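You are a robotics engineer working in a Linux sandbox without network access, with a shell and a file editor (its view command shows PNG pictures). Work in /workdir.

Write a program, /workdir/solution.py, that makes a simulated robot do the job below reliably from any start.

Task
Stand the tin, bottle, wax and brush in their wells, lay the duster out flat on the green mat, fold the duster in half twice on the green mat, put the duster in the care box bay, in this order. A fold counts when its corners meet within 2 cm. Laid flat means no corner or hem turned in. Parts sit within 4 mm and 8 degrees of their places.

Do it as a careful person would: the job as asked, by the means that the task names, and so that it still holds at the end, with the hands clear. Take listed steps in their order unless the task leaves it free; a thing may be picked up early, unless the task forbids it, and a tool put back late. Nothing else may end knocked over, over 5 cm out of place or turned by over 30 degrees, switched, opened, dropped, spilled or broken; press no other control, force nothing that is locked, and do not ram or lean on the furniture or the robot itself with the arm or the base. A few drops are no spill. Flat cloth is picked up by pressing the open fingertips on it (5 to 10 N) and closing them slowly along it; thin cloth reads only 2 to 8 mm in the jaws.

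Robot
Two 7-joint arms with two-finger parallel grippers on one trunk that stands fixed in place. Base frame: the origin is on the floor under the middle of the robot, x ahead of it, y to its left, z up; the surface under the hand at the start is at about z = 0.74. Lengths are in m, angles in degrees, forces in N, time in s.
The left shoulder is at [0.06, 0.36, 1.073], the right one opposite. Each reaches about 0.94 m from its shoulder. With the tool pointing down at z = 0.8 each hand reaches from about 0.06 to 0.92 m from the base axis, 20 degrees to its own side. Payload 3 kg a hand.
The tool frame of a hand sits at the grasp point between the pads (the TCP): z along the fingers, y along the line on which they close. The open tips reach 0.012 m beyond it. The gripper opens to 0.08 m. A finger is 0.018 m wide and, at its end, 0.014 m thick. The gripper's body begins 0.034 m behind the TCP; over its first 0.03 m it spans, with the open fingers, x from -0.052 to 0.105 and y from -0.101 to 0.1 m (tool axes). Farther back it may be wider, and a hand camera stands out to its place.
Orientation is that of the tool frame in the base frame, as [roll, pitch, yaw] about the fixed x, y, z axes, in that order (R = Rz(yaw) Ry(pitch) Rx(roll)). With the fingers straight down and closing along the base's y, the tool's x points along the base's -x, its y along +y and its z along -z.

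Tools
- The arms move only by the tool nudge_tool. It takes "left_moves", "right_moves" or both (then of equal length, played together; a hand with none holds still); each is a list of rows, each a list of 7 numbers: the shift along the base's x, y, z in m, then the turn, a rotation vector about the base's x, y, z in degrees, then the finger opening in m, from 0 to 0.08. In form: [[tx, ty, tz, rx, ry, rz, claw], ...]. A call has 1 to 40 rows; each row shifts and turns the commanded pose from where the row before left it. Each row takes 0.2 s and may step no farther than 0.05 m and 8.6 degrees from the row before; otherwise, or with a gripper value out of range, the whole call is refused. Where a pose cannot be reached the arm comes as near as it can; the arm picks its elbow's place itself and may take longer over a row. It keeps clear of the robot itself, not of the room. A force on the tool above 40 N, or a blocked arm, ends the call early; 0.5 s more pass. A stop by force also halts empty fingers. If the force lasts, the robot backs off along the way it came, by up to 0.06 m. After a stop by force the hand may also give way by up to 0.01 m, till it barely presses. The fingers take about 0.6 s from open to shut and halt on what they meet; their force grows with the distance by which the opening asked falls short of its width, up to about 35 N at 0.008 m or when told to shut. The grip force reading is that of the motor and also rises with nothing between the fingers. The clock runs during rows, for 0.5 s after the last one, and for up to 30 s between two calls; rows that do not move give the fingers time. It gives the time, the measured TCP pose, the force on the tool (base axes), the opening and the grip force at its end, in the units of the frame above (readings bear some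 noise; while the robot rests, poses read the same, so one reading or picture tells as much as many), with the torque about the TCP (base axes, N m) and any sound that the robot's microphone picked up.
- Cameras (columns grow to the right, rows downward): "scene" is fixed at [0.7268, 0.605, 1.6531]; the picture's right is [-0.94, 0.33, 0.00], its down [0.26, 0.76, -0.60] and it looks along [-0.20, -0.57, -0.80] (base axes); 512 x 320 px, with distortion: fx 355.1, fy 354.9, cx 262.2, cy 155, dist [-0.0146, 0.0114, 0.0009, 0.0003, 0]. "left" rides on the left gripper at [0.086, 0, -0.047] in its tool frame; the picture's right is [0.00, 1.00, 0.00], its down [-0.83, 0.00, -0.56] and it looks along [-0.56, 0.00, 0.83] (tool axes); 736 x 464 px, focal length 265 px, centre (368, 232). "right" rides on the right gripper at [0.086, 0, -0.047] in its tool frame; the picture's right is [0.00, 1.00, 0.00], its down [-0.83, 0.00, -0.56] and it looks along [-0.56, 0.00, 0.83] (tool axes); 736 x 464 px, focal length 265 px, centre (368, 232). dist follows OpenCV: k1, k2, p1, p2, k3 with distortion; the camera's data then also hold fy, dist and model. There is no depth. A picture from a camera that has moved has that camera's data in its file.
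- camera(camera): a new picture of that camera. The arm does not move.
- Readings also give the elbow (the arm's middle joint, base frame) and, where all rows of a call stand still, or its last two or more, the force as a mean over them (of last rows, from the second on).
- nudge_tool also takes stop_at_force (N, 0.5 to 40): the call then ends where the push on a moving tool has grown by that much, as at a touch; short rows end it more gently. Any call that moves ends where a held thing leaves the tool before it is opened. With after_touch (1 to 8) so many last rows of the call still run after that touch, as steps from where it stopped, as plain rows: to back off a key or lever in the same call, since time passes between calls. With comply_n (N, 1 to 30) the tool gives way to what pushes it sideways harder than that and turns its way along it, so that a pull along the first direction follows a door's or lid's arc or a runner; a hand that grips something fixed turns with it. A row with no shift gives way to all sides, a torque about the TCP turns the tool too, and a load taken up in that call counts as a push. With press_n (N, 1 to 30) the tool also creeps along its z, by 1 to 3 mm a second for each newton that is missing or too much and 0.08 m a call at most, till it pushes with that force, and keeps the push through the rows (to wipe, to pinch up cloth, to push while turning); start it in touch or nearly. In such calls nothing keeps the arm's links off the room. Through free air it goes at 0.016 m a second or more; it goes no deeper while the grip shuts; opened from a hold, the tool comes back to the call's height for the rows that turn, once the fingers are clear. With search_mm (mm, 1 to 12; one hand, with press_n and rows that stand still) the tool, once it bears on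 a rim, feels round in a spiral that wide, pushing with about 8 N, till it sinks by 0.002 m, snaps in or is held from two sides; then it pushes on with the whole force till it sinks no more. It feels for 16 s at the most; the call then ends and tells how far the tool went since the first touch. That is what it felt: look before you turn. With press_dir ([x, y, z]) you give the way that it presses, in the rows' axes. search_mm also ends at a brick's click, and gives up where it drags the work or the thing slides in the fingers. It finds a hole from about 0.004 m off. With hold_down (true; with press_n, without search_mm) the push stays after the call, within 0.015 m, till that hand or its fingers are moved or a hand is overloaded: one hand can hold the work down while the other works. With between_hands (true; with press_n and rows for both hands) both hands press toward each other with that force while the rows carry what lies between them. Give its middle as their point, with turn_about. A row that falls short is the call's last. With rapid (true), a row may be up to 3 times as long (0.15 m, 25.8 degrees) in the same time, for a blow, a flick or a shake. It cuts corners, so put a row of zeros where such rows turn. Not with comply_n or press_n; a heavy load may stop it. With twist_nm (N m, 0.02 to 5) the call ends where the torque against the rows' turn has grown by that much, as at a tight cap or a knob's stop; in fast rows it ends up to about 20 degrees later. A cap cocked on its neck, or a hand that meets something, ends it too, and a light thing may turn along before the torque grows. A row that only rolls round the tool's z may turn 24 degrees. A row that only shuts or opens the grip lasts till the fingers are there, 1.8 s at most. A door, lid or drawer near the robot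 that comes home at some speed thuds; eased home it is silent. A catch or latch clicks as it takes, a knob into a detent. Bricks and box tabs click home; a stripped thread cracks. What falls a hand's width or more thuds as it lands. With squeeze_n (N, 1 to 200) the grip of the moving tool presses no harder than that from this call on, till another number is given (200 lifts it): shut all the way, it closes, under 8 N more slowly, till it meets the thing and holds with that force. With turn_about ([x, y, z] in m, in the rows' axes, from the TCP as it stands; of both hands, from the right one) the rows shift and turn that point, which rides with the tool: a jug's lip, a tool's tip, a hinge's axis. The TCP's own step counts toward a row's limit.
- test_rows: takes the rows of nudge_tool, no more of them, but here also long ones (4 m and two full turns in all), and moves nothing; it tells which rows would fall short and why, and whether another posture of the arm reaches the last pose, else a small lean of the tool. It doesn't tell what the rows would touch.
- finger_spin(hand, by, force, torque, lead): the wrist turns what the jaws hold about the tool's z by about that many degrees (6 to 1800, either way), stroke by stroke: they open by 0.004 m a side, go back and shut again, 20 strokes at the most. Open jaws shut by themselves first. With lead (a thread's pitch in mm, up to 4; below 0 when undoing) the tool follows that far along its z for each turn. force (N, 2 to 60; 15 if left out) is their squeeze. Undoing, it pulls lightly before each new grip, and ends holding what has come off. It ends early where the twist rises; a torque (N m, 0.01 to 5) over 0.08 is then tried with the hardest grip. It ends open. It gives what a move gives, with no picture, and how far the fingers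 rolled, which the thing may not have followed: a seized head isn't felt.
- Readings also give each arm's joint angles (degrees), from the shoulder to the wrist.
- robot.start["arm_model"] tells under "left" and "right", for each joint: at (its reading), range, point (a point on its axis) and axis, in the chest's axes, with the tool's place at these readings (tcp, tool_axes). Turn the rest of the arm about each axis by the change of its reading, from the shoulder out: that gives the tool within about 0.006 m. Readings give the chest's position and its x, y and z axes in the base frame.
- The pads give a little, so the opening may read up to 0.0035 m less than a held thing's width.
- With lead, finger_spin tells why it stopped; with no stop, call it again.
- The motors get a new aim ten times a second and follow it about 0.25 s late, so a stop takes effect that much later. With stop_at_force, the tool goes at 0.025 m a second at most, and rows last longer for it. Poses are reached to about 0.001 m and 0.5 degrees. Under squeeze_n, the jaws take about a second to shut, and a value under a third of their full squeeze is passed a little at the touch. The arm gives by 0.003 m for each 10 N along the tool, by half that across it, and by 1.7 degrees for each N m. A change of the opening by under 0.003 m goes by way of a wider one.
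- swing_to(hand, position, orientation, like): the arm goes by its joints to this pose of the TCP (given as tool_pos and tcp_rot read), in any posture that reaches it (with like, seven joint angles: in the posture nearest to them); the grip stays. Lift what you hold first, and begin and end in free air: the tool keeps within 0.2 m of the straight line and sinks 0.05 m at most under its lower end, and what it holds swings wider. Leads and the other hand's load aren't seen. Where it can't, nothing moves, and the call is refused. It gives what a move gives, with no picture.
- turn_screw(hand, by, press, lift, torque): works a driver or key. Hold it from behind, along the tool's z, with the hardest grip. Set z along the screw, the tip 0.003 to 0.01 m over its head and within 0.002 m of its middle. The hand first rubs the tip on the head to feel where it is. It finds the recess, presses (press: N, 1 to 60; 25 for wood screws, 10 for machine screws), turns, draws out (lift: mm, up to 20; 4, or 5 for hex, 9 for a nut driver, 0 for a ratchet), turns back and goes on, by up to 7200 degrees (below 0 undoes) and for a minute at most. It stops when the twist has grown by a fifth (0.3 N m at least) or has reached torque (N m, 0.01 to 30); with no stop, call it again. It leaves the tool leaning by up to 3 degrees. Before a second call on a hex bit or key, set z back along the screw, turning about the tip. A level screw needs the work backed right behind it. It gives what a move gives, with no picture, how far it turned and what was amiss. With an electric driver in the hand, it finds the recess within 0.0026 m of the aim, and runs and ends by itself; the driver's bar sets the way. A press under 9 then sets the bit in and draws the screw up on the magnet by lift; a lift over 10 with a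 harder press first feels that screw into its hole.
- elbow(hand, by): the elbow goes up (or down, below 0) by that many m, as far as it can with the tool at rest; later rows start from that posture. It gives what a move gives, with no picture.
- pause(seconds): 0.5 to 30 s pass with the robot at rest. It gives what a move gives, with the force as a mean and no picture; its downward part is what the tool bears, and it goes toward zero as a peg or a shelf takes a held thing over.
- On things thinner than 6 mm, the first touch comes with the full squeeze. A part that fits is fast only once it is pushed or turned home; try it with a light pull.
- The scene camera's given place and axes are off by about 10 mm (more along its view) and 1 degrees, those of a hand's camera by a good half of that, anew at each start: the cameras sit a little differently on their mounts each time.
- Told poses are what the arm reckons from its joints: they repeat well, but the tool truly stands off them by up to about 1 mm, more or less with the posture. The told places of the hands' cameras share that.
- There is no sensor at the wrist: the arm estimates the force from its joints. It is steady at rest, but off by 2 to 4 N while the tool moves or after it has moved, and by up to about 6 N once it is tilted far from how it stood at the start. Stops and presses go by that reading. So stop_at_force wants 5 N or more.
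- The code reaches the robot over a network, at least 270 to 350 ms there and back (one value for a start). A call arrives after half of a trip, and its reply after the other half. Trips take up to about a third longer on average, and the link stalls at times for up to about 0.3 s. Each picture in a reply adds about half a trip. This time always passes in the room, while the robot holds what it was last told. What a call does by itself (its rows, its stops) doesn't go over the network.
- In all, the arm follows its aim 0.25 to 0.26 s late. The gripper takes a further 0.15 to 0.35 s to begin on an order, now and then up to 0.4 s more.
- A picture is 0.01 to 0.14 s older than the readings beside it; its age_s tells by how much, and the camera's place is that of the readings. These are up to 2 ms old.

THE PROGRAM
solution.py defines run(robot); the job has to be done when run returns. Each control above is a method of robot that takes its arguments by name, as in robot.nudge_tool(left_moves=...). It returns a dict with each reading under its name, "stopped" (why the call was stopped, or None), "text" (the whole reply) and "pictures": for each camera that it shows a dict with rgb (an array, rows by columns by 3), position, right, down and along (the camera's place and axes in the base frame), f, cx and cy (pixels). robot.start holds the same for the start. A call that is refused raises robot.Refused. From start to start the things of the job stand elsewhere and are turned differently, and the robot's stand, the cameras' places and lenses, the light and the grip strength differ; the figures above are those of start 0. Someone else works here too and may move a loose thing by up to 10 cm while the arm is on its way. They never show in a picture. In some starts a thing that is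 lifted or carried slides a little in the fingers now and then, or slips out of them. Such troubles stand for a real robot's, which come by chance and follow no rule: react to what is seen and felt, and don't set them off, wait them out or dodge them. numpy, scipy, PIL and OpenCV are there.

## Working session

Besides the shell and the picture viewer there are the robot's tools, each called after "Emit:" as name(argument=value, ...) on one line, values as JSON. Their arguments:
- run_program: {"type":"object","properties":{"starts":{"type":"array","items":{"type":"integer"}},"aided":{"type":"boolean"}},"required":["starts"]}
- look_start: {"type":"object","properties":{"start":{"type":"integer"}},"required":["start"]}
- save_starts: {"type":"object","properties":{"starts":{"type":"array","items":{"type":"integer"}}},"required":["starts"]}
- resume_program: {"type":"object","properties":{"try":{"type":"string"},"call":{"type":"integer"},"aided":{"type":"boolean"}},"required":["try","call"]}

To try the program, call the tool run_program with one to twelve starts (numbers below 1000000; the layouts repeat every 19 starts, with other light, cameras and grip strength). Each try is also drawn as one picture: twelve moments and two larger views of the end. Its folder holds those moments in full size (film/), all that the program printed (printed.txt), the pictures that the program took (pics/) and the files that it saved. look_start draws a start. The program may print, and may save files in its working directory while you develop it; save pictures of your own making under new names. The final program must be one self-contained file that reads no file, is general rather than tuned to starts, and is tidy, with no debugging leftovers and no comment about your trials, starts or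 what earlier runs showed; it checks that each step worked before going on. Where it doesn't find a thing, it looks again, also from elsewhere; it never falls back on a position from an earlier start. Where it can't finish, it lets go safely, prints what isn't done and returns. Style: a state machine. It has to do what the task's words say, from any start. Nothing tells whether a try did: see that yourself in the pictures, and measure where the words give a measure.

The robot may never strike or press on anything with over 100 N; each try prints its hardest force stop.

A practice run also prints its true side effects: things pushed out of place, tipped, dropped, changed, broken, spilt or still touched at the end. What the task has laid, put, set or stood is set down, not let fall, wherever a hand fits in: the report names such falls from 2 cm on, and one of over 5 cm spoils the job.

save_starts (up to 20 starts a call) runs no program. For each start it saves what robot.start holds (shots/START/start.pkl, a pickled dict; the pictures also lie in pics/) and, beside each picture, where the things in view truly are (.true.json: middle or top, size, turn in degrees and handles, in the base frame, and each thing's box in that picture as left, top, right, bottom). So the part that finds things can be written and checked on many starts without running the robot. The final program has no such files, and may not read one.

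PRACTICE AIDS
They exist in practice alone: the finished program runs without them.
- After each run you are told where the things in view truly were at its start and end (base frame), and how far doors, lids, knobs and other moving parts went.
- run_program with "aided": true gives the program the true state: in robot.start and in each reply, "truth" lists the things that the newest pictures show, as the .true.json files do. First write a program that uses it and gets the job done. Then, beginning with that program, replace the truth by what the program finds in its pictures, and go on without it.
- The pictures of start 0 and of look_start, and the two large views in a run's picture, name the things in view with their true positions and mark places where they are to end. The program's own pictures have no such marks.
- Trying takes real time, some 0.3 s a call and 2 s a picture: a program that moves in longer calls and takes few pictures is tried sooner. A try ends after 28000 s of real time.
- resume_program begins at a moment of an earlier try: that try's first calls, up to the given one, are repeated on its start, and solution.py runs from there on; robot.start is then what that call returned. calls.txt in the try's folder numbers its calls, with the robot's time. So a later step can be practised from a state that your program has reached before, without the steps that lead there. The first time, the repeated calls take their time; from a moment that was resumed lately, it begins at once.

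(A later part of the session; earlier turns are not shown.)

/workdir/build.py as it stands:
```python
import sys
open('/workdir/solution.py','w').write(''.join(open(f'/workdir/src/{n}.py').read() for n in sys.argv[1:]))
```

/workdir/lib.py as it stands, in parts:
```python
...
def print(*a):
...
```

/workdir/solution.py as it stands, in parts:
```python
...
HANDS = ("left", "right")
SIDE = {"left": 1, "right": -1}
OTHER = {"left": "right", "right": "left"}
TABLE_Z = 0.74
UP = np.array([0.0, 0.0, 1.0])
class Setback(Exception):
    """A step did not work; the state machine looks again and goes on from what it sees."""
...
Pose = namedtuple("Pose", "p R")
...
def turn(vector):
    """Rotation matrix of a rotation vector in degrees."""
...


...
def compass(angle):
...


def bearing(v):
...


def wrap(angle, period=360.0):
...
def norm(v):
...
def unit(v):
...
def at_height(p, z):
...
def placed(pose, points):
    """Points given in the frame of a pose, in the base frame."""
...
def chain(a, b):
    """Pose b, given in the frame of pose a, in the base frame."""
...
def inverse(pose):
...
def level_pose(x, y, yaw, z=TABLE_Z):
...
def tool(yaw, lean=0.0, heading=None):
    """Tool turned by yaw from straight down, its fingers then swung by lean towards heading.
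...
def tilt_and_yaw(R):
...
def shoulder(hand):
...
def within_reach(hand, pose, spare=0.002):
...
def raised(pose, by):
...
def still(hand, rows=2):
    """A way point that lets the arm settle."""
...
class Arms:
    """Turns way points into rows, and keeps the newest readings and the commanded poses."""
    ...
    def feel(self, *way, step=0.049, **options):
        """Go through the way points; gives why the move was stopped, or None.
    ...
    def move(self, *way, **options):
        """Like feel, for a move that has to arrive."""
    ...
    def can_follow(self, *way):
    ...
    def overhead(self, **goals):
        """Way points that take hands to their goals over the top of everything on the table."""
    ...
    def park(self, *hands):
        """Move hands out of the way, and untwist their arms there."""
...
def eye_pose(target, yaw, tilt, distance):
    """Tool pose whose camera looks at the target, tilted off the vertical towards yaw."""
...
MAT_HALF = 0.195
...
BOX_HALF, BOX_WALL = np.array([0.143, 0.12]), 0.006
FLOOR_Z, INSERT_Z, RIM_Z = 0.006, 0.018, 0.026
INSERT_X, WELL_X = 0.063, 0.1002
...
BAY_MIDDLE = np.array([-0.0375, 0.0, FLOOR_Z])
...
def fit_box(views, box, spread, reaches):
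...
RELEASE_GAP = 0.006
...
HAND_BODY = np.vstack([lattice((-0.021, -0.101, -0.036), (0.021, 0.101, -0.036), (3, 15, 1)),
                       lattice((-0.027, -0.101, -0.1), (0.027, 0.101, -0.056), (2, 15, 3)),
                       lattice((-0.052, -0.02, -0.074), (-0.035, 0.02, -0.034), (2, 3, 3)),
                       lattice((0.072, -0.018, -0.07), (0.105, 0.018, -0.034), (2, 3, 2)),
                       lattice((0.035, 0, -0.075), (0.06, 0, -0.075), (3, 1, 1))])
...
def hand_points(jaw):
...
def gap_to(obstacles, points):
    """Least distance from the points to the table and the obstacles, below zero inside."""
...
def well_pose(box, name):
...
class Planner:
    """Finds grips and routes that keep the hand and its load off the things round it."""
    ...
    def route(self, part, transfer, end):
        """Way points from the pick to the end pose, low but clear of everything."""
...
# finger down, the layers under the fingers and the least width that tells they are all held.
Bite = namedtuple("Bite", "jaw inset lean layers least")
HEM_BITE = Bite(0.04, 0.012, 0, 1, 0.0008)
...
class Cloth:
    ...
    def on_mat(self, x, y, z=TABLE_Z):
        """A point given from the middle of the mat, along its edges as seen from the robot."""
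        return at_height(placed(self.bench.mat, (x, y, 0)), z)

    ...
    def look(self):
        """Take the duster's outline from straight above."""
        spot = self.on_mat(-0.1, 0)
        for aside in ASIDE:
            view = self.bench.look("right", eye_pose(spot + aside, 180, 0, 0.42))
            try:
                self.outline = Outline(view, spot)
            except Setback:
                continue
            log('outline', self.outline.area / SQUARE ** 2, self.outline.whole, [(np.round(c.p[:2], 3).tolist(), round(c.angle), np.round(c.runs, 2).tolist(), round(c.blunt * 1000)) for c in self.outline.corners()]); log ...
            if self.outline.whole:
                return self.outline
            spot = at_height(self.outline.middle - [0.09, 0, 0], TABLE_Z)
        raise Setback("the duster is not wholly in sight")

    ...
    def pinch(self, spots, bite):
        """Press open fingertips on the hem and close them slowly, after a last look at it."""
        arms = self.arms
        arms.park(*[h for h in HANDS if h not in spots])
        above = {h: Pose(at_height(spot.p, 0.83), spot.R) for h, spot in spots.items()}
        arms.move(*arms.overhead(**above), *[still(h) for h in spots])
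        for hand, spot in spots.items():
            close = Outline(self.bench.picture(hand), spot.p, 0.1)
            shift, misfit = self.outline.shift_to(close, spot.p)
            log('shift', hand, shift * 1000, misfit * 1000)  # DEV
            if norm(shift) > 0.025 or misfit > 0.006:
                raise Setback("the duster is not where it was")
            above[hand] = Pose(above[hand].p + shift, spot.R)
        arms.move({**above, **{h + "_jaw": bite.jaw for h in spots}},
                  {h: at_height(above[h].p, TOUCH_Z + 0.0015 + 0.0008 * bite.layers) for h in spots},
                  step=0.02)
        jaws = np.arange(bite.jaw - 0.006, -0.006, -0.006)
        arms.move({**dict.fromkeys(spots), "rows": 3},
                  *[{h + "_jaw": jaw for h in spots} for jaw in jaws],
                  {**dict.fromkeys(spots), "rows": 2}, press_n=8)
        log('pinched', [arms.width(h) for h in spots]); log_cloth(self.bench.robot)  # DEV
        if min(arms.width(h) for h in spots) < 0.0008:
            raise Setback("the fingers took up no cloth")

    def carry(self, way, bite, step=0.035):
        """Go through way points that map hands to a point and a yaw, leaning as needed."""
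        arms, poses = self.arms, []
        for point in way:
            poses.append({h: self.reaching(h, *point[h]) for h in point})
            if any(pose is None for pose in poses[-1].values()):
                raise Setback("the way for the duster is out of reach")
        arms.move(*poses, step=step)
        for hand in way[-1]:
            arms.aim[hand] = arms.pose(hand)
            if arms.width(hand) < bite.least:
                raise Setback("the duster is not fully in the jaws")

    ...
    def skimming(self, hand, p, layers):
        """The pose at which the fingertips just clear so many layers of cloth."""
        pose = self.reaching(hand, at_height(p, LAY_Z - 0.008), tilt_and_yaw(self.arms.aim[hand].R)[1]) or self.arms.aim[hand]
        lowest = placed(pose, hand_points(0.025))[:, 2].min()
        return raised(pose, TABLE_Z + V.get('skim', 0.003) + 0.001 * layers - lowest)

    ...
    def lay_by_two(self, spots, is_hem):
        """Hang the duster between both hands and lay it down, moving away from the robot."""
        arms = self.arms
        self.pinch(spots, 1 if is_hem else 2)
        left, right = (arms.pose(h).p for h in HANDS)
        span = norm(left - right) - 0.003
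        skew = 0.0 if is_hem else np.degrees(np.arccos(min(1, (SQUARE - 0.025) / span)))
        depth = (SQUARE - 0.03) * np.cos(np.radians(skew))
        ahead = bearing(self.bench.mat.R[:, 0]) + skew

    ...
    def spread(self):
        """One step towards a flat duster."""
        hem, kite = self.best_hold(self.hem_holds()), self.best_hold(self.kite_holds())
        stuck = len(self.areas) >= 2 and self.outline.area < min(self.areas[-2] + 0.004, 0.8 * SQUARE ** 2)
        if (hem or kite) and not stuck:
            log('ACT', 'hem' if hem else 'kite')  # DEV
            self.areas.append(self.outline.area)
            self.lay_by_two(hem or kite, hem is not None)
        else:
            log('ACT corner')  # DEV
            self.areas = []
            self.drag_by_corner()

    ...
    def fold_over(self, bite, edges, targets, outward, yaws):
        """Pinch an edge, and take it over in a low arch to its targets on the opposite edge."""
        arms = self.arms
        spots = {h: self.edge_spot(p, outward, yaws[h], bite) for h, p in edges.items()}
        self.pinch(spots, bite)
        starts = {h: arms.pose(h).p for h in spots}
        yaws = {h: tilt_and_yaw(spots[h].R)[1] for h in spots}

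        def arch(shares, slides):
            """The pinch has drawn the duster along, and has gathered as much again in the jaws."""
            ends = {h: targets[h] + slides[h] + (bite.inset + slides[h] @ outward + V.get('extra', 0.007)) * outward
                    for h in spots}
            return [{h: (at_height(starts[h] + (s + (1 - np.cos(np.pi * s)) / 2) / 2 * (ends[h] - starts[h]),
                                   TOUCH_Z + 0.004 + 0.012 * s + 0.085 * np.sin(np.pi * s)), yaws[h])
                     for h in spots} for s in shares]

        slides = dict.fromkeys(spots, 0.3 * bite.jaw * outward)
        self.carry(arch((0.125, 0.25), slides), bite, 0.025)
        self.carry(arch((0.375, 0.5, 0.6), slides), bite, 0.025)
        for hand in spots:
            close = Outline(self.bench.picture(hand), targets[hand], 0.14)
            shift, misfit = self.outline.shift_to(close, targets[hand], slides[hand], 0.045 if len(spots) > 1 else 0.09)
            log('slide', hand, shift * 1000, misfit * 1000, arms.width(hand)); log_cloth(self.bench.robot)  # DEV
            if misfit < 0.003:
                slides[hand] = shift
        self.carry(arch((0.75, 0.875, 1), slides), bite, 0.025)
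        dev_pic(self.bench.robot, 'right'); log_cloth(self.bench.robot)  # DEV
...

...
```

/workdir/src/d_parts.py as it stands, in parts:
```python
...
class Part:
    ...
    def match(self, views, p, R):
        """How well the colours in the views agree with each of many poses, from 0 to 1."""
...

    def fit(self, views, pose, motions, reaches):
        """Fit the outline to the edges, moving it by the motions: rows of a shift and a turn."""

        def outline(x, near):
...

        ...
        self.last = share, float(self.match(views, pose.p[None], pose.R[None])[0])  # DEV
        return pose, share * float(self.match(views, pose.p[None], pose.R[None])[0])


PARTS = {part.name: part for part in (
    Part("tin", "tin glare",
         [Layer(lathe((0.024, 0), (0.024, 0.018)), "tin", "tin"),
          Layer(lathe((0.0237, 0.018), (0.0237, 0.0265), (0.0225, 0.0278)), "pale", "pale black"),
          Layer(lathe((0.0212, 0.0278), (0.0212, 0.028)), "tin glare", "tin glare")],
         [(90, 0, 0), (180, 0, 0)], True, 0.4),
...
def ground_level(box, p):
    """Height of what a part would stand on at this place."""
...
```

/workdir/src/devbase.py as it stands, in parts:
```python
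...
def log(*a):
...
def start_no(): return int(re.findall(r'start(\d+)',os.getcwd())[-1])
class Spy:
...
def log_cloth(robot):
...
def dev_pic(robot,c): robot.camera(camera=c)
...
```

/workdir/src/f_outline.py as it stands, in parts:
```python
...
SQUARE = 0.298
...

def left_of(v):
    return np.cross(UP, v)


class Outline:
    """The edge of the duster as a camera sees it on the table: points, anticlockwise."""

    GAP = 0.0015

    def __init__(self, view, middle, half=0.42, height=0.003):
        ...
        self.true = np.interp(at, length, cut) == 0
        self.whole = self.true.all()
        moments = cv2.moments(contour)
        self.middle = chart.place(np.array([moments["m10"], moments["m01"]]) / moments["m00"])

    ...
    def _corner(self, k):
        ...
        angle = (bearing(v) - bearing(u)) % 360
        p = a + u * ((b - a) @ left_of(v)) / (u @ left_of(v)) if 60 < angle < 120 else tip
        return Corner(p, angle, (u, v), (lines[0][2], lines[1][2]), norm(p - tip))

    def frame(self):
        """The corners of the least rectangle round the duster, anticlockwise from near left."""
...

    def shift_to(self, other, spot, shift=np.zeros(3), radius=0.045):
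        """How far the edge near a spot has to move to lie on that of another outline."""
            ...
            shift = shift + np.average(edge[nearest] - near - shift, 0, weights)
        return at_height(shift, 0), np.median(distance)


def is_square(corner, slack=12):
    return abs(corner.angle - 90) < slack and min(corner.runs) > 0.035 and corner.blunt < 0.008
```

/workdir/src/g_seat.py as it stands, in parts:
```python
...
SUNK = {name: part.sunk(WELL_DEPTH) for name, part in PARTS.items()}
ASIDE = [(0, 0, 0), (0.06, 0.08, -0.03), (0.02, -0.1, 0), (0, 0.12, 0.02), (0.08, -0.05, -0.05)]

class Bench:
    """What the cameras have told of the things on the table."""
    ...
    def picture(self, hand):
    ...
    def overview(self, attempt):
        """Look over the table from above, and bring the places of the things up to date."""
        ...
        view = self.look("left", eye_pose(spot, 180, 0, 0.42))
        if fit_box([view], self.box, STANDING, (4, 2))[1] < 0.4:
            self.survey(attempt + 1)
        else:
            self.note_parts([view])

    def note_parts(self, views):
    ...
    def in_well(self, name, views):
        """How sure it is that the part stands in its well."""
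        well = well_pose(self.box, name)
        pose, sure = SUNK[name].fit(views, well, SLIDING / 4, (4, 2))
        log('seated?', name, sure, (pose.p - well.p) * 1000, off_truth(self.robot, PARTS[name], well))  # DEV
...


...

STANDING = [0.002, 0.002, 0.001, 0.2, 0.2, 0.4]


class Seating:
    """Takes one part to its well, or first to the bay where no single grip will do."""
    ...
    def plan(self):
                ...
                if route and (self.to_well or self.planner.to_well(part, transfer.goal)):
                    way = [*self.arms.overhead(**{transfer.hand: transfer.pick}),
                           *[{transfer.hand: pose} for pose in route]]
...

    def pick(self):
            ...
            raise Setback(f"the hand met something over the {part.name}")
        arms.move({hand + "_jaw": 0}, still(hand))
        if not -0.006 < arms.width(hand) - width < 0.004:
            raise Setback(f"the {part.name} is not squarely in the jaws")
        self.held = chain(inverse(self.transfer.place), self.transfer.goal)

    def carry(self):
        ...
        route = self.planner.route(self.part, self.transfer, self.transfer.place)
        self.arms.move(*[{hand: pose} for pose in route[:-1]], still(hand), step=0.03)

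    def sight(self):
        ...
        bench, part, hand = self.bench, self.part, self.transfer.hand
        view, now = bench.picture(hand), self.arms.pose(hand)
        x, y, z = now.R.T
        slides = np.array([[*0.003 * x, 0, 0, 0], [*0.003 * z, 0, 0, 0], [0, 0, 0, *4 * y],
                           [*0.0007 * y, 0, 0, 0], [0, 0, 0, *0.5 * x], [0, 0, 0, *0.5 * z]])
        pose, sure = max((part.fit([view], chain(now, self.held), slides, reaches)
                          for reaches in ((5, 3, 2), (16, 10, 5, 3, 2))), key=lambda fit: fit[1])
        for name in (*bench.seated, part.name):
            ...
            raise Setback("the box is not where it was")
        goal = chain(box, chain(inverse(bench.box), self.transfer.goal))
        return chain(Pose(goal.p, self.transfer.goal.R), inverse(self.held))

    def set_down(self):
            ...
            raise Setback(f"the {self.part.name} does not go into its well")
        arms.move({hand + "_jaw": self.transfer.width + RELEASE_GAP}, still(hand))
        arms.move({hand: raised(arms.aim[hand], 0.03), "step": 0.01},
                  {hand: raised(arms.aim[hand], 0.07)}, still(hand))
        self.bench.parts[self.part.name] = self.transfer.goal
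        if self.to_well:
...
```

```bash
cd /workdir; cp src/h_cloth.py src/old_h_cloth1.py; cat > src/h_cloth.py <<'EOF'


# ------------------------------------------------------------------ holding the duster

# How to pinch: the opening, the TCP's way in from the edge, the lean that keeps the outer finger
# down, the layers under the fingers, and the least width which tells that they are all held.
Bite = namedtuple("Bite", "jaw inset lean layers least")
Hold = namedtuple("Hold", "pose bite")
TIP_BITE = Bite(0.045, 0.022, 0, 2, 0.0008)
HEM_BITE = Bite(0.04, 0.012, 0, 1, 0.0008)
DOUBLE_BITE = Bite(0.06, 0.026, 2, 2, 0.003)
SPINE_BITE = Bite(0.06, 0.026, 2, 4, 0.0015)
IN_FROM_CORNER = 0.016
TOUCH_Z, LAY_Z = TABLE_Z + 0.0125, TABLE_Z + 0.03
V = {}  # DEV


def edge_hold(p, outward, prefer, bite):
    """The hold whose jaws close across an edge at p, with its yaw nearest to the one given."""
    yaw = prefer + wrap(bearing(outward) + 90 - prefer, 180)
    return Hold(Pose(p - bite.inset * outward, tool(yaw, bite.lean, bearing(-outward))), bite)


def yaw_of(pose):
    return tilt_and_yaw(pose.R)[1]


class Cloth:
    """Sees the duster, pinches it up, carries it and lets it go."""

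    def __init__(self, bench):
        self.bench, self.arms = bench, bench.arms
        self.outline = None
        self.holds = {}
        self.missed = []

    def on_mat(self, x, y, z=TABLE_Z):
        """A point given from the middle of the mat, along its edges as seen from the robot."""
        return at_height(placed(self.bench.mat, (x, y, 0)), z)

    def obstacles(self):
        return Planner(self.bench.box, self.bench.parts, None).obstacles(None)

    def look(self, spot=None):
        """Take the duster's outline from straight above."""
        spot = self.on_mat(-0.08, 0) if spot is None else spot
        for aside in (*ASIDE, (0, 0.35, 0), (0, -0.25, 0)):
            hand = "left" if (spot + aside)[1] > max(0.0, self.bench.mat.p[1] + 0.2) else "right"
            view = self.bench.look(hand, eye_pose(spot + aside, 180, 0, 0.42))
            try:
                self.outline = Outline(view, spot + aside)
            except Setback:
                continue
            log('outline', self.outline.area / SQUARE ** 2, self.outline.whole, [(np.round(c.p[:2], 3).tolist(), round(c.angle), np.round(c.runs, 2).tolist(), round(c.blunt * 1000)) for c in self.outline.corners()]); log_cloth(self.bench.robot)  # DEV
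            if self.outline.whole:
                return self.outline
            spot = at_height(self.outline.middle - [0.09, 0, 0], TABLE_Z)
        raise Setback("the duster is not wholly in sight")

    def reaching(self, hand, p, yaw):
        """The pose with the least lean at which the hand gets to a point."""
        heading, obstacles = bearing(p - shoulder(hand)), self.obstacles()
        for lean, swerve in itertools.product(range(0, 61, 3), (0, 15, -15, 30, -30)):
            pose = Pose(p, tool(yaw, lean, heading + swerve))
            if within_reach(hand, pose, 0.005) and gap_to(obstacles, placed(pose, HAND_BODY)) > 0.008:
                return pose
        raise Setback("the way for the duster is out of reach")

    def touching(self, hold):
        """The pose of a hold when the fingertips are just over the cloth."""
        ground = ground_level(self.bench.box, hold.pose.p) - TABLE_Z
        return Pose(at_height(hold.pose.p, TOUCH_Z + ground + 0.0015 + 0.0008 * hold.bite.layers), hold.pose.R)

    def can_pinch(self, holds):
        poses = {h: raised(self.touching(hold), 0.001) for h, hold in holds.items()}
        return all(within_reach(h, pose, 0.005) and gap_to(
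            self.obstacles(), placed(pose, hand_points(holds[h].bite.jaw))) > 0.002
            for h, pose in poses.items()) and (
                len(holds) == 1 or self.arms.can_follow(*self.arms.overhead(**poses)))

    def misses_at(self, p):
        return sum(norm((p - spot)[:2]) < 0.035 for spot in self.missed)

    def pinch(self, holds):
        """Press open fingertips on the cloth and close them slowly, after a last look at it."""
        arms, missed = self.arms, self.missed
        self.missed = missed + [hold.pose.p for hold in holds.values()]
        arms.park(*[h for h in HANDS if h not in holds])
        above = {h: Pose(at_height(hold.pose.p, 0.83), hold.pose.R) for h, hold in holds.items()}
        arms.move(*arms.overhead(**above), *[still(h) for h in holds])
        low = {}
        for hand, hold in holds.items():
            close = Outline(self.bench.picture(hand), hold.pose.p, 0.1)
            shift = self.outline.correction(close, hold.pose.p)
            log('shift', hand, shift * 1000)  # DEV
            low[hand] = Pose(self.touching(hold).p + shift, hold.pose.R)
        arms.move({**{h: at_height(low[h].p, 0.81) for h in holds},
                   **{h + "_jaw": holds[h].bite.jaw for h in holds}, "rows": 2}, low, step=0.02)
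        self.holds = holds
        count = round(max(hold.bite.jaw for hold in holds.values()) / 0.006)
        arms.move({**dict.fromkeys(holds), "rows": 3},
                  *[{h + "_jaw": s * holds[h].bite.jaw for h in holds} for s in np.linspace(1, 0, count + 1)[1:]],
                  {**dict.fromkeys(holds), "rows": 2}, press_n=8)
        log('pinched', [arms.width(h) for h in holds]); log_cloth(self.bench.robot)  # DEV
        self.missed = missed + [hold.pose.p for h, hold in holds.items() if arms.width(h) < 0.0008]
        if len(self.missed) > len(missed):
            raise Setback("the fingers took up no cloth")
        self.missed = []

    def carry(self, way, step=0.035):
        """Go through way points that map hands to a point and a yaw, leaning as needed."""
        arms = self.arms
        arms.move(*[{h: self.reaching(h, *point[h]) for h in point} for point in way], step=step)
        arms.aim.update({h: arms.pose(h) for h in self.holds})
        if any(arms.width(h) < hold.bite.least for h, hold in self.holds.items()):
            raise Setback("the duster is not fully in the jaws")

    def let_go(self, ahead=None, layers=1):
        """Open the jaws; with a way ahead, stroke the edge that they held out flat."""
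        arms, holds = self.arms, self.holds
        arms.move({**{h + "_jaw": V.get('open', 0.025) for h in holds}, "rows": 4})
        self.holds = {}
        if ahead is not None:
            log_cloth(self.bench.robot)  # DEV
            arms.feel(*[{h: self.skimming(h, arms.aim[h].p + s * holds[h].bite.jaw * ahead, layers) for h in holds}
                        for s in (0, V.get('sweep', 1))], step=0.015)
        arms.move({h: raised(arms.aim[h], 0.08) for h in holds}, step=0.025)
        for h in holds: dev_pic(self.bench.robot, h)  # DEV
        log_cloth(self.bench.robot)  # DEV

    def skimming(self, hand, p, layers):
        """The pose at which the fingertips just clear so many layers of cloth."""
        pose = self.reaching(hand, at_height(p, LAY_Z - 0.008), yaw_of(self.arms.aim[hand]))
        lowest = placed(pose, hand_points(0.025))[:, 2].min()
        return raised(pose, TABLE_Z + V.get('skim', 0.003) + 0.001 * layers - lowest)

    def put_down(self):
        """Lay whatever the hands still hold of the duster down, and open them."""
        arms = self.arms
        if not self.holds:
            return
        way = []
        for hand in self.holds:
            pose = arms.aim[hand]
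            if pose.p[2] > 0.8 and arms.width(hand) > 0.0008:
                side = 0.12 * SIDE[hand] * (len(self.holds) - 1)
                way.append((hand, pose, self.on_mat(-0.08, side)))
        if way:
            arms.feel(*[{h: self.reaching(h, at_height(p, z or pose.p[2]), yaw_of(pose)) for h, pose, p in way}
                        for z in (None, LAY_Z + 0.01)], step=0.03)
        self.let_go()


# ------------------------------------------------------------------ laying the duster out

class Spreading:
    """Gets the duster from a heap to a corner, from there to a hem, and from a hem to flat."""

    def __init__(self, cloth):
        self.cloth, self.arms = cloth, cloth.arms
        self.last_held = None
        self.areas = []

    def step(self):
        outline = self.cloth.outline
        self.areas.append(outline.area)
        patience = 3 if outline.area > 0.8 * SQUARE ** 2 else 2
        stuck = len(self.areas) > patience and max(self.areas[-patience:]) < max(self.areas[:-patience]) + 0.002
        self.arms.park("left")
        for kind in () if stuck else (self.hem_holds, self.kite_holds):
            for _, holds in sorted(kind(outline), key=lambda choice: -choice[0]):
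                left, right = (holds[h].pose.p for h in HANDS)
                if (abs(wrap(bearing(left - right) - 90)) < 65 and self.cloth.misses_at(left) < 2
                        and self.cloth.misses_at(right) < 2 and self.cloth.can_pinch(holds)):
                    log('ACT', kind.__name__[:-6])  # DEV
                    return self.lay_by_two(holds, kind == self.hem_holds)
        log('ACT corner')  # DEV
        self.areas = []
        self.drag_by_corner(outline)

    def drag_by_corner(self, outline):
        """Hang the duster from a corner and draw it out across the mat, from left to right."""
        cloth, spots = self.cloth, [(-0.1, outline.middle, compass(a)) for a in (-90, 0)]
        for corner in outline.corners():
            outward, misses = outline.outward_at(corner.p), cloth.misses_at(corner.p)
            worth = (norm(corner.p - (outline.middle if self.last_held is None else self.last_held))
                     + is_square(corner) * (0.03 + min(*corner.runs, 0.1) / 2) - corner.angle / 3000)
            spots.append((worth - 0.12 * misses, corner.p - (TIP_BITE.inset + 0.012 * misses) * outward, outward))
        choices = []
        for (worth, p, outward), hand in itertools.product(spots, HANDS):
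            for yaw in (bearing(outward), bearing(outward) + 180):
                hold, laid = Hold(Pose(p, tool(yaw)), TIP_BITE), yaw - 90 - bearing(outward)
                if cloth.can_pinch({hand: hold}):
                    choices.append((worth - (hand == "left") - 0.001 * (wrap(laid) < 0), hand, hold, laid))
        if not choices:
            raise Setback("the duster is out of reach")
        _, hand, hold, laid = max(choices, key=lambda choice: choice[0])
        cloth.pinch({hand: hold})
        line = np.clip(0.57 - cloth.bench.mat.p[0], -0.08, 0.0)
        start = cloth.on_mat(line, 0.25, 1.18)
        end = cloth.on_mat(line - 0.03, -0.22 if hand == "right" else 0.0, LAY_Z)
        cloth.carry([{hand: (at_height(hold.pose.p, 0.9), yaw_of(hold.pose))},
                     {hand: (at_height((hold.pose.p + start) / 2, 1.19), laid)},
                     {hand: (start, laid)}], 0.045)
        cloth.carry([{hand: (start + s * (end - start), laid)} for s in np.linspace(0, 1, 6)[1:]])
        cloth.let_go()
        self.last_held = end

    @staticmethod
    def hem_holds(outline):
        """Holds at the two ends of a long stretch of hem that starts at a square corner."""
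        corners = list(filter(is_square, outline.corners()))
        for corner in corners:
            for arm, run, side in zip(corner.arms, corner.runs, (1, -1)):
                far = outline.nearest(corner.p + min(run, SQUARE) * arm)
                mates = [c.p for c in corners if norm(c.p - far) < 0.035]
                far = mates[0] if mates else far
                along, length = unit(far - corner.p), norm(far - corner.p)
                if 0.22 < length < SQUARE + 0.012:
                    ends = sorted([corner.p + IN_FROM_CORNER * along, far - IN_FROM_CORNER * along],
                                  key=lambda p: -p[1])
                    yield length + 0.03 * bool(mates), {
                        h: edge_hold(p, -side * left_of(along), -90 * SIDE[h], HEM_BITE)
                        for h, p in zip(HANDS, ends)}

    @staticmethod
    def kite_holds(outline):
        """Holds at a corner, and on the hem a little way from the corner opposite to it."""
        for corner in filter(is_square, outline.corners()):
            tip = outline.points[np.argmax(np.linalg.norm(outline.points - corner.p, axis=1))]
            outward = outline.outward_at(tip)
            hands = HANDS if tip[1] < corner.p[1] else HANDS[::-1]
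            for arm, run, side in zip(corner.arms, corner.runs, (1, -1)):
                if run > 0.07 and norm(tip - corner.p) > 0.38:
                    hem = corner.p + np.clip(run - 0.03, 0.06, 0.15) * arm
                    yield run, {
                        hands[0]: edge_hold(hem, -side * left_of(arm), -90 * SIDE[hands[0]], HEM_BITE),
                        hands[1]: Hold(Pose(tip - 0.02 * outward, tool(bearing(-outward))), TIP_BITE)}

    def lay_by_two(self, holds, is_hem):
        """Hang the duster between both hands and lay it down, moving away from the robot."""
        cloth, arms = self.cloth, self.arms
        cloth.pinch(holds)
        left, right = (arms.pose(h).p for h in HANDS)
        span, skew = norm(left - right) - 0.003, 0.0
        if not is_hem:
            skew = np.degrees(np.arccos(min(1, (SQUARE - 0.025) / span)))
            skew *= 1 if holds["right"].bite is TIP_BITE else -1
        depth = (SQUARE - 0.03) * np.cos(np.radians(skew))
        ahead = bearing(cloth.bench.mat.R[:, 0]) + skew

        def pair(middle, z, heading):
            return {h: (at_height(middle + SIDE[h] * span / 2 * compass(heading + 90), z),
                        heading - 90 * SIDE[h]) for h in HANDS}

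        near = np.clip(0.42 - cloth.bench.mat.p[0], 0.022 - MAT_HALF, 0.06 - MAT_HALF)
        end = cloth.on_mat(near + SQUARE - 0.03 - span / 2 * abs(np.sin(np.radians(skew))), 0.01)
        start, top = end - (depth + 0.06) * compass(ahead), TABLE_Z + depth + 0.035
        middle, heading = (left + right) / 2, bearing(left - right) - 90
        rise = [{h: (p, yaw_of(holds[h].pose)) for h, (p, _) in pair(middle, 0.82, heading).items()}]
        rise += [pair(middle + s * (start - middle), min(top + 0.02, 0.85 + 0.45 * s), heading + s * (ahead - heading))
                 for s in np.linspace(0, 1, 6)[1:]]
        cloth.carry(rise, 0.04)
        cloth.carry([pair(start + s * (end - start), top + s * (LAY_Z - top), ahead)
                     for s in np.linspace(0, 1, 8)[1:]], 0.03)
        log('laid at', [(h, arms.pose(h).p, norm(tilt_and_yaw(arms.pose(h).R)[0])) for h in HANDS])  # DEV
        cloth.let_go(compass(ahead))
        self.last_held = end


# ------------------------------------------------------------------ folding and stowing the duster

class Folding:
    """Folds the flat duster away from the robot, then from right to left, and stows it."""

    def __init__(self, cloth):
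        self.cloth, self.arms = cloth, cloth.arms

    def lies_folded(self, folds):
        """Whether the outline is that of the duster with so many neat folds."""
        outline = self.cloth.outline
        ring = outline.quadrangle()
        sides = np.linalg.norm(ring - np.roll(ring, -1, 0), axis=1)
        wanted = SQUARE / np.array([(1, 1), (1, 2), (2, 2)][folds] * 2)
        log('sides', folds, (sides - wanted) * 1000, outline.area / np.prod(wanted[:2]))  # DEV
        if folds == 0:
            corners = [c for c in outline.corners() if is_square(c) and c.blunt < 0.005]
            return len(corners) == 4 and abs(sides - wanted).max() < 0.012 and outline.area > 0.955 * SQUARE ** 2
        return abs(sides - wanted).max() < 0.02 and abs(outline.area / np.prod(wanted[:2]) - 1) < 0.12

    def lies_on_mat(self):
        mat = self.cloth.bench.mat
        return abs((self.cloth.outline.points - mat.p) @ mat.R)[:, :2].max() < MAT_HALF

    def first_fold(self):
        """The holds for the first fold, their targets, and the way out from the held edge."""
        near_left, near_right, far_right, far_left = self.cloth.outline.quadrangle()
        near, far = unit(near_left - near_right), unit(far_left - far_right)
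        return ({h: edge_hold(p - SIDE[h] * IN_FROM_CORNER * near, left_of(near), -90 * SIDE[h], HEM_BITE)
                 for h, p in zip(HANDS, (near_left, near_right))},
                {h: p - SIDE[h] * IN_FROM_CORNER * far for h, p in zip(HANDS, (far_left, far_right))},
                left_of(near))

    def side_points(self, share):
        """Points on the right and the left edge, this share of the way from the near edge."""
        near_left, near_right, far_right, far_left = self.cloth.outline.quadrangle()
        return near_right + share * (far_right - near_right), near_left + share * (far_left - near_left)

    def second_fold(self):
        right, left = self.side_points(V.get('s', 0.5))
        outward = unit(right - left)
        return {"right": edge_hold(right, outward, 0, V.get('bite2', DOUBLE_BITE))}, {"right": left}, outward

    def fold(self, holds, targets, outward):
        """Pinch an edge, and take it over in a low arch to its targets on the opposite edge."""
        cloth, arms = self.cloth, self.arms
        cloth.pinch(holds)
        starts = {h: arms.pose(h).p for h in holds}
        bite = holds["right"].bite
        slides = dict.fromkeys(holds, 0.3 * bite.jaw * outward)

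        def arch(*shares):
            """The pinch has drawn the duster along, and has gathered as much again in the jaws."""
            gathered = {h: bite.inset + slides[h] @ outward + V.get('extra', 0.007) for h in holds}
            spans = {h: targets[h] + slides[h] + gathered[h] * outward - starts[h] for h in holds}
            return [{h: (at_height(starts[h] + (s + (1 - np.cos(np.pi * s)) / 2) / 2 * spans[h],
                                   TOUCH_Z + 0.004 + 0.012 * s + 0.085 * np.sin(np.pi * s)),
                         yaw_of(holds[h].pose)) for h in holds} for s in shares]

        try:
            cloth.carry(arch(0.125, 0.25), 0.025)
        except Setback:
            arms.move({h: at_height(starts[h] - 0.01 * outward, LAY_Z) for h in holds}, step=0.025)
            cloth.let_go(outward, bite.layers)
            raise
        cloth.carry(arch(0.375, 0.5, 0.6), 0.025)
        for hand in holds:
            close = Outline(cloth.bench.picture(hand), targets[hand], 0.14)
            shift, misfit = cloth.outline.shift_to(close, targets[hand], slides[hand], 0.09 / len(holds))
            log('slide', hand, shift * 1000, misfit * 1000, arms.width(hand) * 1000); log_cloth(cloth.bench.robot)  # DEV
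            if misfit < 0.003:
                slides[hand] = shift
        cloth.carry(arch(0.75, 0.875, 1), 0.025)
        cloth.let_go(-outward, 2 * bite.layers)

    def stow(self):
        """Hang the folded duster from its last fold, and lay it down in the bay the same way up."""
        cloth, box = self.cloth, self.cloth.bench.box
        share = V.get('ss', 0.6)
        spine, hems = self.side_points(share)
        outward, width = unit(spine - hems), norm(spine - hems)
        hold = edge_hold(spine, outward, 0, V.get('bite4', SPINE_BITE))
        cloth.pinch({"right": hold})
        length = width - hold.bite.inset - 0.01

        def arch(foot, towards, yaw, shares):
            return [{"right": (foot + length * (1 - s) * towards + (0.016 + (length + 0.005) * s ** 0.8) * UP, yaw)}
                    for s in shares]

        up = arch(at_height(hold.pose.p - length * outward, TABLE_Z), outward, yaw_of(hold.pose), np.linspace(0.2, 1, 5))
        down = arch(placed(box, BAY_MIDDLE + [(share - 0.5) * SQUARE / 2, width / 2, 0]), -box.R[:, 1],
                    bearing(box.R[:, 0]), (1, 0.8, 0.6, 0.4, 0.2, 0.04))
        over = [{"right": (p + 0.045 * UP, yaw)} for p, yaw in (up[-1]["right"], down[0]["right"])]
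        cloth.carry(up + over[:1], 0.025)
        dev_pic(cloth.bench.robot, 'scene'); log('hanging', self.arms.width('right') * 1000); log_cloth(cloth.bench.robot)  # DEV
        cloth.carry(over[1:] + down, 0.025)
        cloth.let_go()

    def lies_in_bay(self):
        box = self.cloth.bench.box
        x, y, _ = ((self.cloth.outline.points - box.p) @ box.R).T
        return x.min() > BOX_WALL - BOX_HALF[0] and x.max() < INSERT_X and abs(y).max() < BOX_HALF[1] - BOX_WALL
EOF
python3 - <<'EOF'
s=open('/workdir/src/f_outline.py').read()
a=s.index('    def frame(self)'); b=s.index('    def shift_to')
s=s[:a]+'''    def nearest(self, p):
        return self.points[np.argmin(np.linalg.norm(self.points - p, axis=1))]

    def outward_at(self, tip):
        """The way that the cloth points at a tip of its edge."""
        k = np.argmin(np.linalg.norm(self.points - tip, axis=1))
        return unit(self.points[k] - self.points[np.arange(k - 30, k + 31) % len(self.points)].mean(0))

    def quadrangle(self):
        """Corners of four lines that are fitted to the edge, anticlockwise from near left."""
        ring = np.c_[cv2.boxPoints(cv2.minAreaRect(np.float32(self.points[:, :2]))), self.points[:4, 2]]
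        ring = ring[np.argsort([(bearing(p - ring.mean(0)) - 90) % 360 for p in ring])]
        sides = []
        for a, b in zip(ring, np.roll(ring, -1, 0)):
            along, across = unit(b - a), left_of(unit(b - a))
            s, t = (self.points - a) @ along, (self.points - a) @ across
            own = (abs(s - norm(b - a) / 2) < norm(b - a) / 2 - 0.015) & (t < 0.03)
            slope, offset = np.polyfit(s[own], t[own], 1) if own.sum() > 10 else (0, 0)
            sides.append((a + offset * across, unit(along + slope * across)))
        return np.array([crossing(*sides[k - 1], *sides[k]) for k in range(4)])

'''+s[b:]
s=s.replace('''def left_of(v):
    return np.cross(UP, v)
''','''def left_of(v):
    return np.cross(UP, v)


def crossing(a, u, b, v):
    """Where the level line through a along u meets the one through b along v."""
    return a + u * ((b - a) @ left_of(v)) / (u @ left_of(v))
''').replace("p = a + u * ((b - a) @ left_of(v)) / (u @ left_of(v)) if 60","p = crossing(a, u, b, v) if 60")
s=s.replace('''        return at_height(shift, 0), np.median(distance)
''','''        return at_height(shift, 0), np.median(distance)

    def correction(self, close, spot):
        """How far the edge near a spot is from where this outline has it, told by a closer one.

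        An edge that stands up from the table shows in different places from the two cameras.
        """
        if norm((self.nearest(spot) - spot)[:2]) > 0.04:
            return np.zeros(3)
        shift, misfit = self.shift_to(close, spot)
        slant, close_slant = (at_height(spot - o.eye, 0) / (o.eye - spot)[2] for o in (self, close))
        apart = close_slant - slant
        height = np.clip(shift @ apart / (apart @ apart + 0.02), 0, 0.03)
        log('correction', shift * 1000, misfit * 1000, height * 1000)  # DEV
        if misfit > 0.008 or norm(shift - height * apart) > 0.022:
            raise Setback("the duster is not where it was")
        return shift - height * close_slant
''').replace("        self.whole = self.true.all()\n","        self.whole, self.eye = self.true.all(), view.eye.p\n")
open('/workdir/src/f_outline.py','w').write(s)

s=open('/workdir/src/d_parts.py').read()
s=s.replace('''    def fit(self, views, pose, motions, reaches):
        """Fit the outline to the edges, moving it by the motions: rows of a shift and a turn."""
''','''    def fit(self, views, pose, motions, reaches, least_match=0.0):
        """Fit the outline to the edges, moving it by the motions: rows of a shift and a turn.

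        Gives the pose, and how sure it is by both the edges and the colours.
        """
''').replace("        return pose, share * float(self.match(views, pose.p[None], pose.R[None])[0])","        return pose, share * max(least_match, float(self.match(views, pose.p[None], pose.R[None])[0]))")
open('/workdir/src/d_parts.py','w').write(s)

s=open('/workdir/src/g_seat.py').read()
s=s.replace("chain(now, self.held), slides, reaches)\n","chain(now, self.held), slides, reaches, 0.45)\n")
s=s.replace('''                    way = [*self.arms.overhead(**{transfer.hand: transfer.pick}),''','''                    self.arms.park(OTHER[transfer.hand])
                    way = [*self.arms.overhead(**{transfer.hand: transfer.pick}),''')
s=s.replace('''        goal = chain(box, chain(inverse(bench.box), self.transfer.goal))
        return chain(Pose(goal.p, self.transfer.goal.R), inverse(self.held))
''','''        goal = chain(box, chain(inverse(self.planner.box), self.transfer.goal))
        bench.move_box(level_pose(*box.p[:2], bearing(box.R[:, 0])))
        return chain(Pose(goal.p, self.transfer.goal.R), inverse(self.held))
''')
s=s.replace('''        if fit_box([view], self.box, STANDING, (4, 2))[1] < 0.4:
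            self.survey(attempt + 1)
        else:
            self.note_parts([view])
''','''        box, share = fit_box([view], self.box, LEVEL, (4, 2))
        log('overview', share, (box.p - self.box.p) * 1000)  # DEV
        if share < 0.4:
            self.survey(attempt + 1)
        else:
            self.move_box(level_pose(*box.p[:2], bearing(box.R[:, 0])))
            self.note_parts([view])

    def move_box(self, box):
        self.box = box
        self.parts.update({name: well_pose(box, name) for name in self.seated})
''')
s=s.replace('''STANDING = [0.002, 0.002, 0.001, 0.2, 0.2, 0.4]


class''','''class''').replace("its well\n\nclass","its well\n\nclass").replace('''ASIDE = [''','''STANDING, LEVEL = [0.002, 0.002, 0.001, 0.2, 0.2, 0.4], [0.002, 0.002, 1e-5, 0.001, 0.001, 0.4]
ASIDE = [''')
s=s.replace('''        self.arms.move(*[{hand: pose} for pose in route[:-1]], still(hand), step=0.03)
''','''        if route is None:
            raise Setback(f"no way is open for the {self.part.name}")
        self.arms.move(*[{hand: pose} for pose in route[:-1]], still(hand), step=0.03)
''')
s=s.replace('''        view, now = bench.picture(hand), self.arms.pose(hand)
''','''        if self.arms.width(hand) < self.transfer.width / 2:
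            raise Setback(f"the {part.name} has slipped out of the jaws")
        view, now = bench.picture(hand), self.arms.pose(hand)
''')
s=s.replace('''        arms.move({hand + "_jaw": self.transfer.width + RELEASE_GAP}, still(hand))
        arms.move({hand: raised(arms.aim[hand], 0.03), "step": 0.01},
                  {hand: raised(arms.aim[hand], 0.07)}, still(hand))
        self.bench''','''        self.let_go()
        self.bench''')
s=s.replace('''        arms.move({hand + "_jaw": 0}, still(hand))
''','''        arms.move({hand + "_jaw": 0}, still(hand))
        self.held = chain(inverse(self.transfer.place), self.transfer.goal)
''').replace('''squarely in the jaws")
        self.held = chain(inverse(self.transfer.place), self.transfer.goal)
''','''squarely in the jaws")
''')
s+='''
    def let_go(self):
        arms, hand = self.arms, self.transfer.hand
        arms.move({hand + "_jaw": max(self.transfer.width, arms.width(hand)) + RELEASE_GAP}, still(hand))
        self.held = None
        arms.move({hand: raised(arms.aim[hand], 0.03), "step": 0.01},
                  {hand: raised(arms.aim[hand], 0.07)}, still(hand))

    def put_back(self):
        """Set a part that is still in the jaws down where it was picked up."""
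        if self.held is None:
            return
        arms, hand, pick = self.arms, self.transfer.hand, self.transfer.pick
        if arms.width(hand) > 0.005 and norm(arms.aim[hand].p - pick.p) > 0.01:
            above = arms.overhead(**{hand: raised(pick, 0.025)})
            arms.feel(*above, step=0.03)
            arms.feel({hand: pick}, step=0.005, stop_at_force=7)
        self.let_go()
'''
open('/workdir/src/g_seat.py','w').write(s)
EOF
cat > src/i_job.py <<'EOF'


# ------------------------------------------------------------------ the job

MOST_SETBACKS, MOST_LAYINGS = 40, 40


class Job:
    """The state machine: each state does one step, and gives the state that comes next."""

    def __init__(self, robot):
        self.robot, self.arms = robot, Arms(robot)
        self.bench = Bench(robot, self.arms)
        self.cloth = Cloth(self.bench)
        self.spreading, self.folding = Spreading(self.cloth), Folding(self.cloth)
        self.seating = None
        self.folds, self.stowed = 0, False
        self.setbacks = self.layings = 0

    def run(self):
        state = self.survey
        while state:
            try:
                state = state()
            except (Setback, self.robot.Refused) as trouble:
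                print(f"Setback: {trouble}")
                log('SETBACK', trouble)  # DEV
                self.setbacks += 1
                if self.setbacks >= V.get('setbacks', 99): return  # DEV
                state = self.recover if self.setbacks < MOST_SETBACKS else self.give_up
                if self.setbacks > MOST_SETBACKS + 2:
                    state = self.report

    def survey(self):
        self.bench.survey(self.setbacks)
        if V.get('skip'): self.bench.seated = set(PARTS); self.bench.parts = {}; return self.judge_duster  # DEV
        return self.choose_part

    def review(self):
        if V.get('skip'): return self.finish if self.stowed else self.judge_duster  # DEV
        self.bench.overview(self.setbacks)
        return self.choose_part

    def choose_part(self):
        for name, part in PARTS.items():
            if name not in self.bench.seated:
                if name not in self.bench.parts:
                    raise Setback(f"the {name} is not in sight")
                self.seating = Seating(self.bench, part)
                return self.pick_part
        if V.get('parts'): return self.finish  # DEV
        return self.finish if self.stowed else self.judge_duster

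    def pick_part(self):
        self.seating.pick()
        return self.carry_part

    def carry_part(self):
        self.seating.carry()
        return self.seat_part

    def seat_part(self):
        self.seating.set_down()
        return self.review

    def judge_duster(self):
        """Look at the duster, and go on from how it truly lies."""
        self.cloth.look()
        folding = self.folding
        if self.folds == 2 and folding.lies_folded(2):
            return self.stow_duster
        self.folds = min(self.folds, 1)
        if self.folds == 1 and folding.lies_folded(1):
            return self.fold_again
        self.folds = 0
        if folding.lies_folded(0) and folding.lies_on_mat() and self.cloth.can_pinch(folding.first_fold()[0]):
            return self.fold_once
        if self.layings >= V.get('layings', 99): return self.finish  # DEV
        return self.spread_duster if self.layings < MOST_LAYINGS else self.give_up

    def spread_duster(self):
        self.layings += 1
        self.spreading.step()
        return self.judge_duster

    def fold_once(self):
        log('ACT fold1')  # DEV
        self.folding.fold(*self.folding.first_fold())
        self.folds = 1
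        return self.judge_duster

    def fold_again(self):
        log('ACT fold2')  # DEV
        self.folding.fold(*self.folding.second_fold())
        self.folds = 2
        return self.judge_duster

    def stow_duster(self):
        log('ACT stow')  # DEV
        self.folding.stow()
        return self.check_bay

    def check_bay(self):
        self.cloth.look(placed(self.bench.box, BAY_MIDDLE - [0.04, 0, FLOOR_Z]))
        if not (self.folding.lies_in_bay() and self.folding.lies_folded(2)):
            self.folds = 0
            if V: return self.finish  # DEV
            raise Setback("the duster does not lie folded in the bay")
        self.stowed = True
        return self.review

    def recover(self):
        """Set down what the hands hold, and lift them clear for a new look."""
        self.free_hands()
        return self.survey if self.bench.mat is None else self.review

    def free_hands(self):
        if self.seating:
            self.seating.put_back()
        self.cloth.put_down()
        low = {h: raised(pose, 0.07) for h, pose in self.arms.aim.items() if pose.p[2] < 0.85}
        if low:
            self.arms.feel(low, step=0.02)

    def give_up(self):
        self.free_hands()
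        return self.finish

    def finish(self):
        self.arms.park(*HANDS)
        return self.report

    def report(self):
        undone = [f"the {name} is not in its well" for name in PARTS if name not in self.bench.seated]
        if not self.stowed:
            undone += [f"the duster has {self.folds} of its 2 folds and is not stowed in the bay"]
        print("Not done: " + "; ".join(undone) if undone else "The job is done.")


def run(robot):
    robot = Spy(robot); V.update(variant())  # DEV
    Job(robot).run()
EOF
cat >> src/devbase.py <<'EOF'
def variant():
    L=eval(open('/workdir/variants.txt').read()); v={**L.get('all',{}),**L.get(start_no(),{})}; log('VARIANT',v); return v
EOF
cat > mk.sh <<'EOF'
#!/bin/bash
cd /workdir; python3 build.py a_head b_arms c_view d_bench d_parts e_plan f_outline devbase g_seat h_cloth ${@:-i_job}; python3 -m pyflakes solution.py 2>/dev/null | grep -v -E 'redefinition|imported' | head; python3 -c "import solution"
EOF
chmod +x mk.sh; ./mk.sh
cat > variants.txt <<'EOF'
{'all':dict(skip=1,layings=7,setbacks=5),
 3:dict(ss=0.5), 7:dict(ss=0.7), 8:dict(s=0.6), 9:dict(), 11:dict(s=0.6,ss=0.7), 15:dict(sweep=1.3), 17:dict(skim=0.002)}
EOF
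grep -n "def lies_folded" -A3 solution.py | head -5
```

```text
1666:    def lies_folded(self, folds):
1667-        """Whether the outline is that of the duster with so many neat folds."""
1668-        outline = self.cloth.outline
1669-        ring = outline.quadrangle()
```

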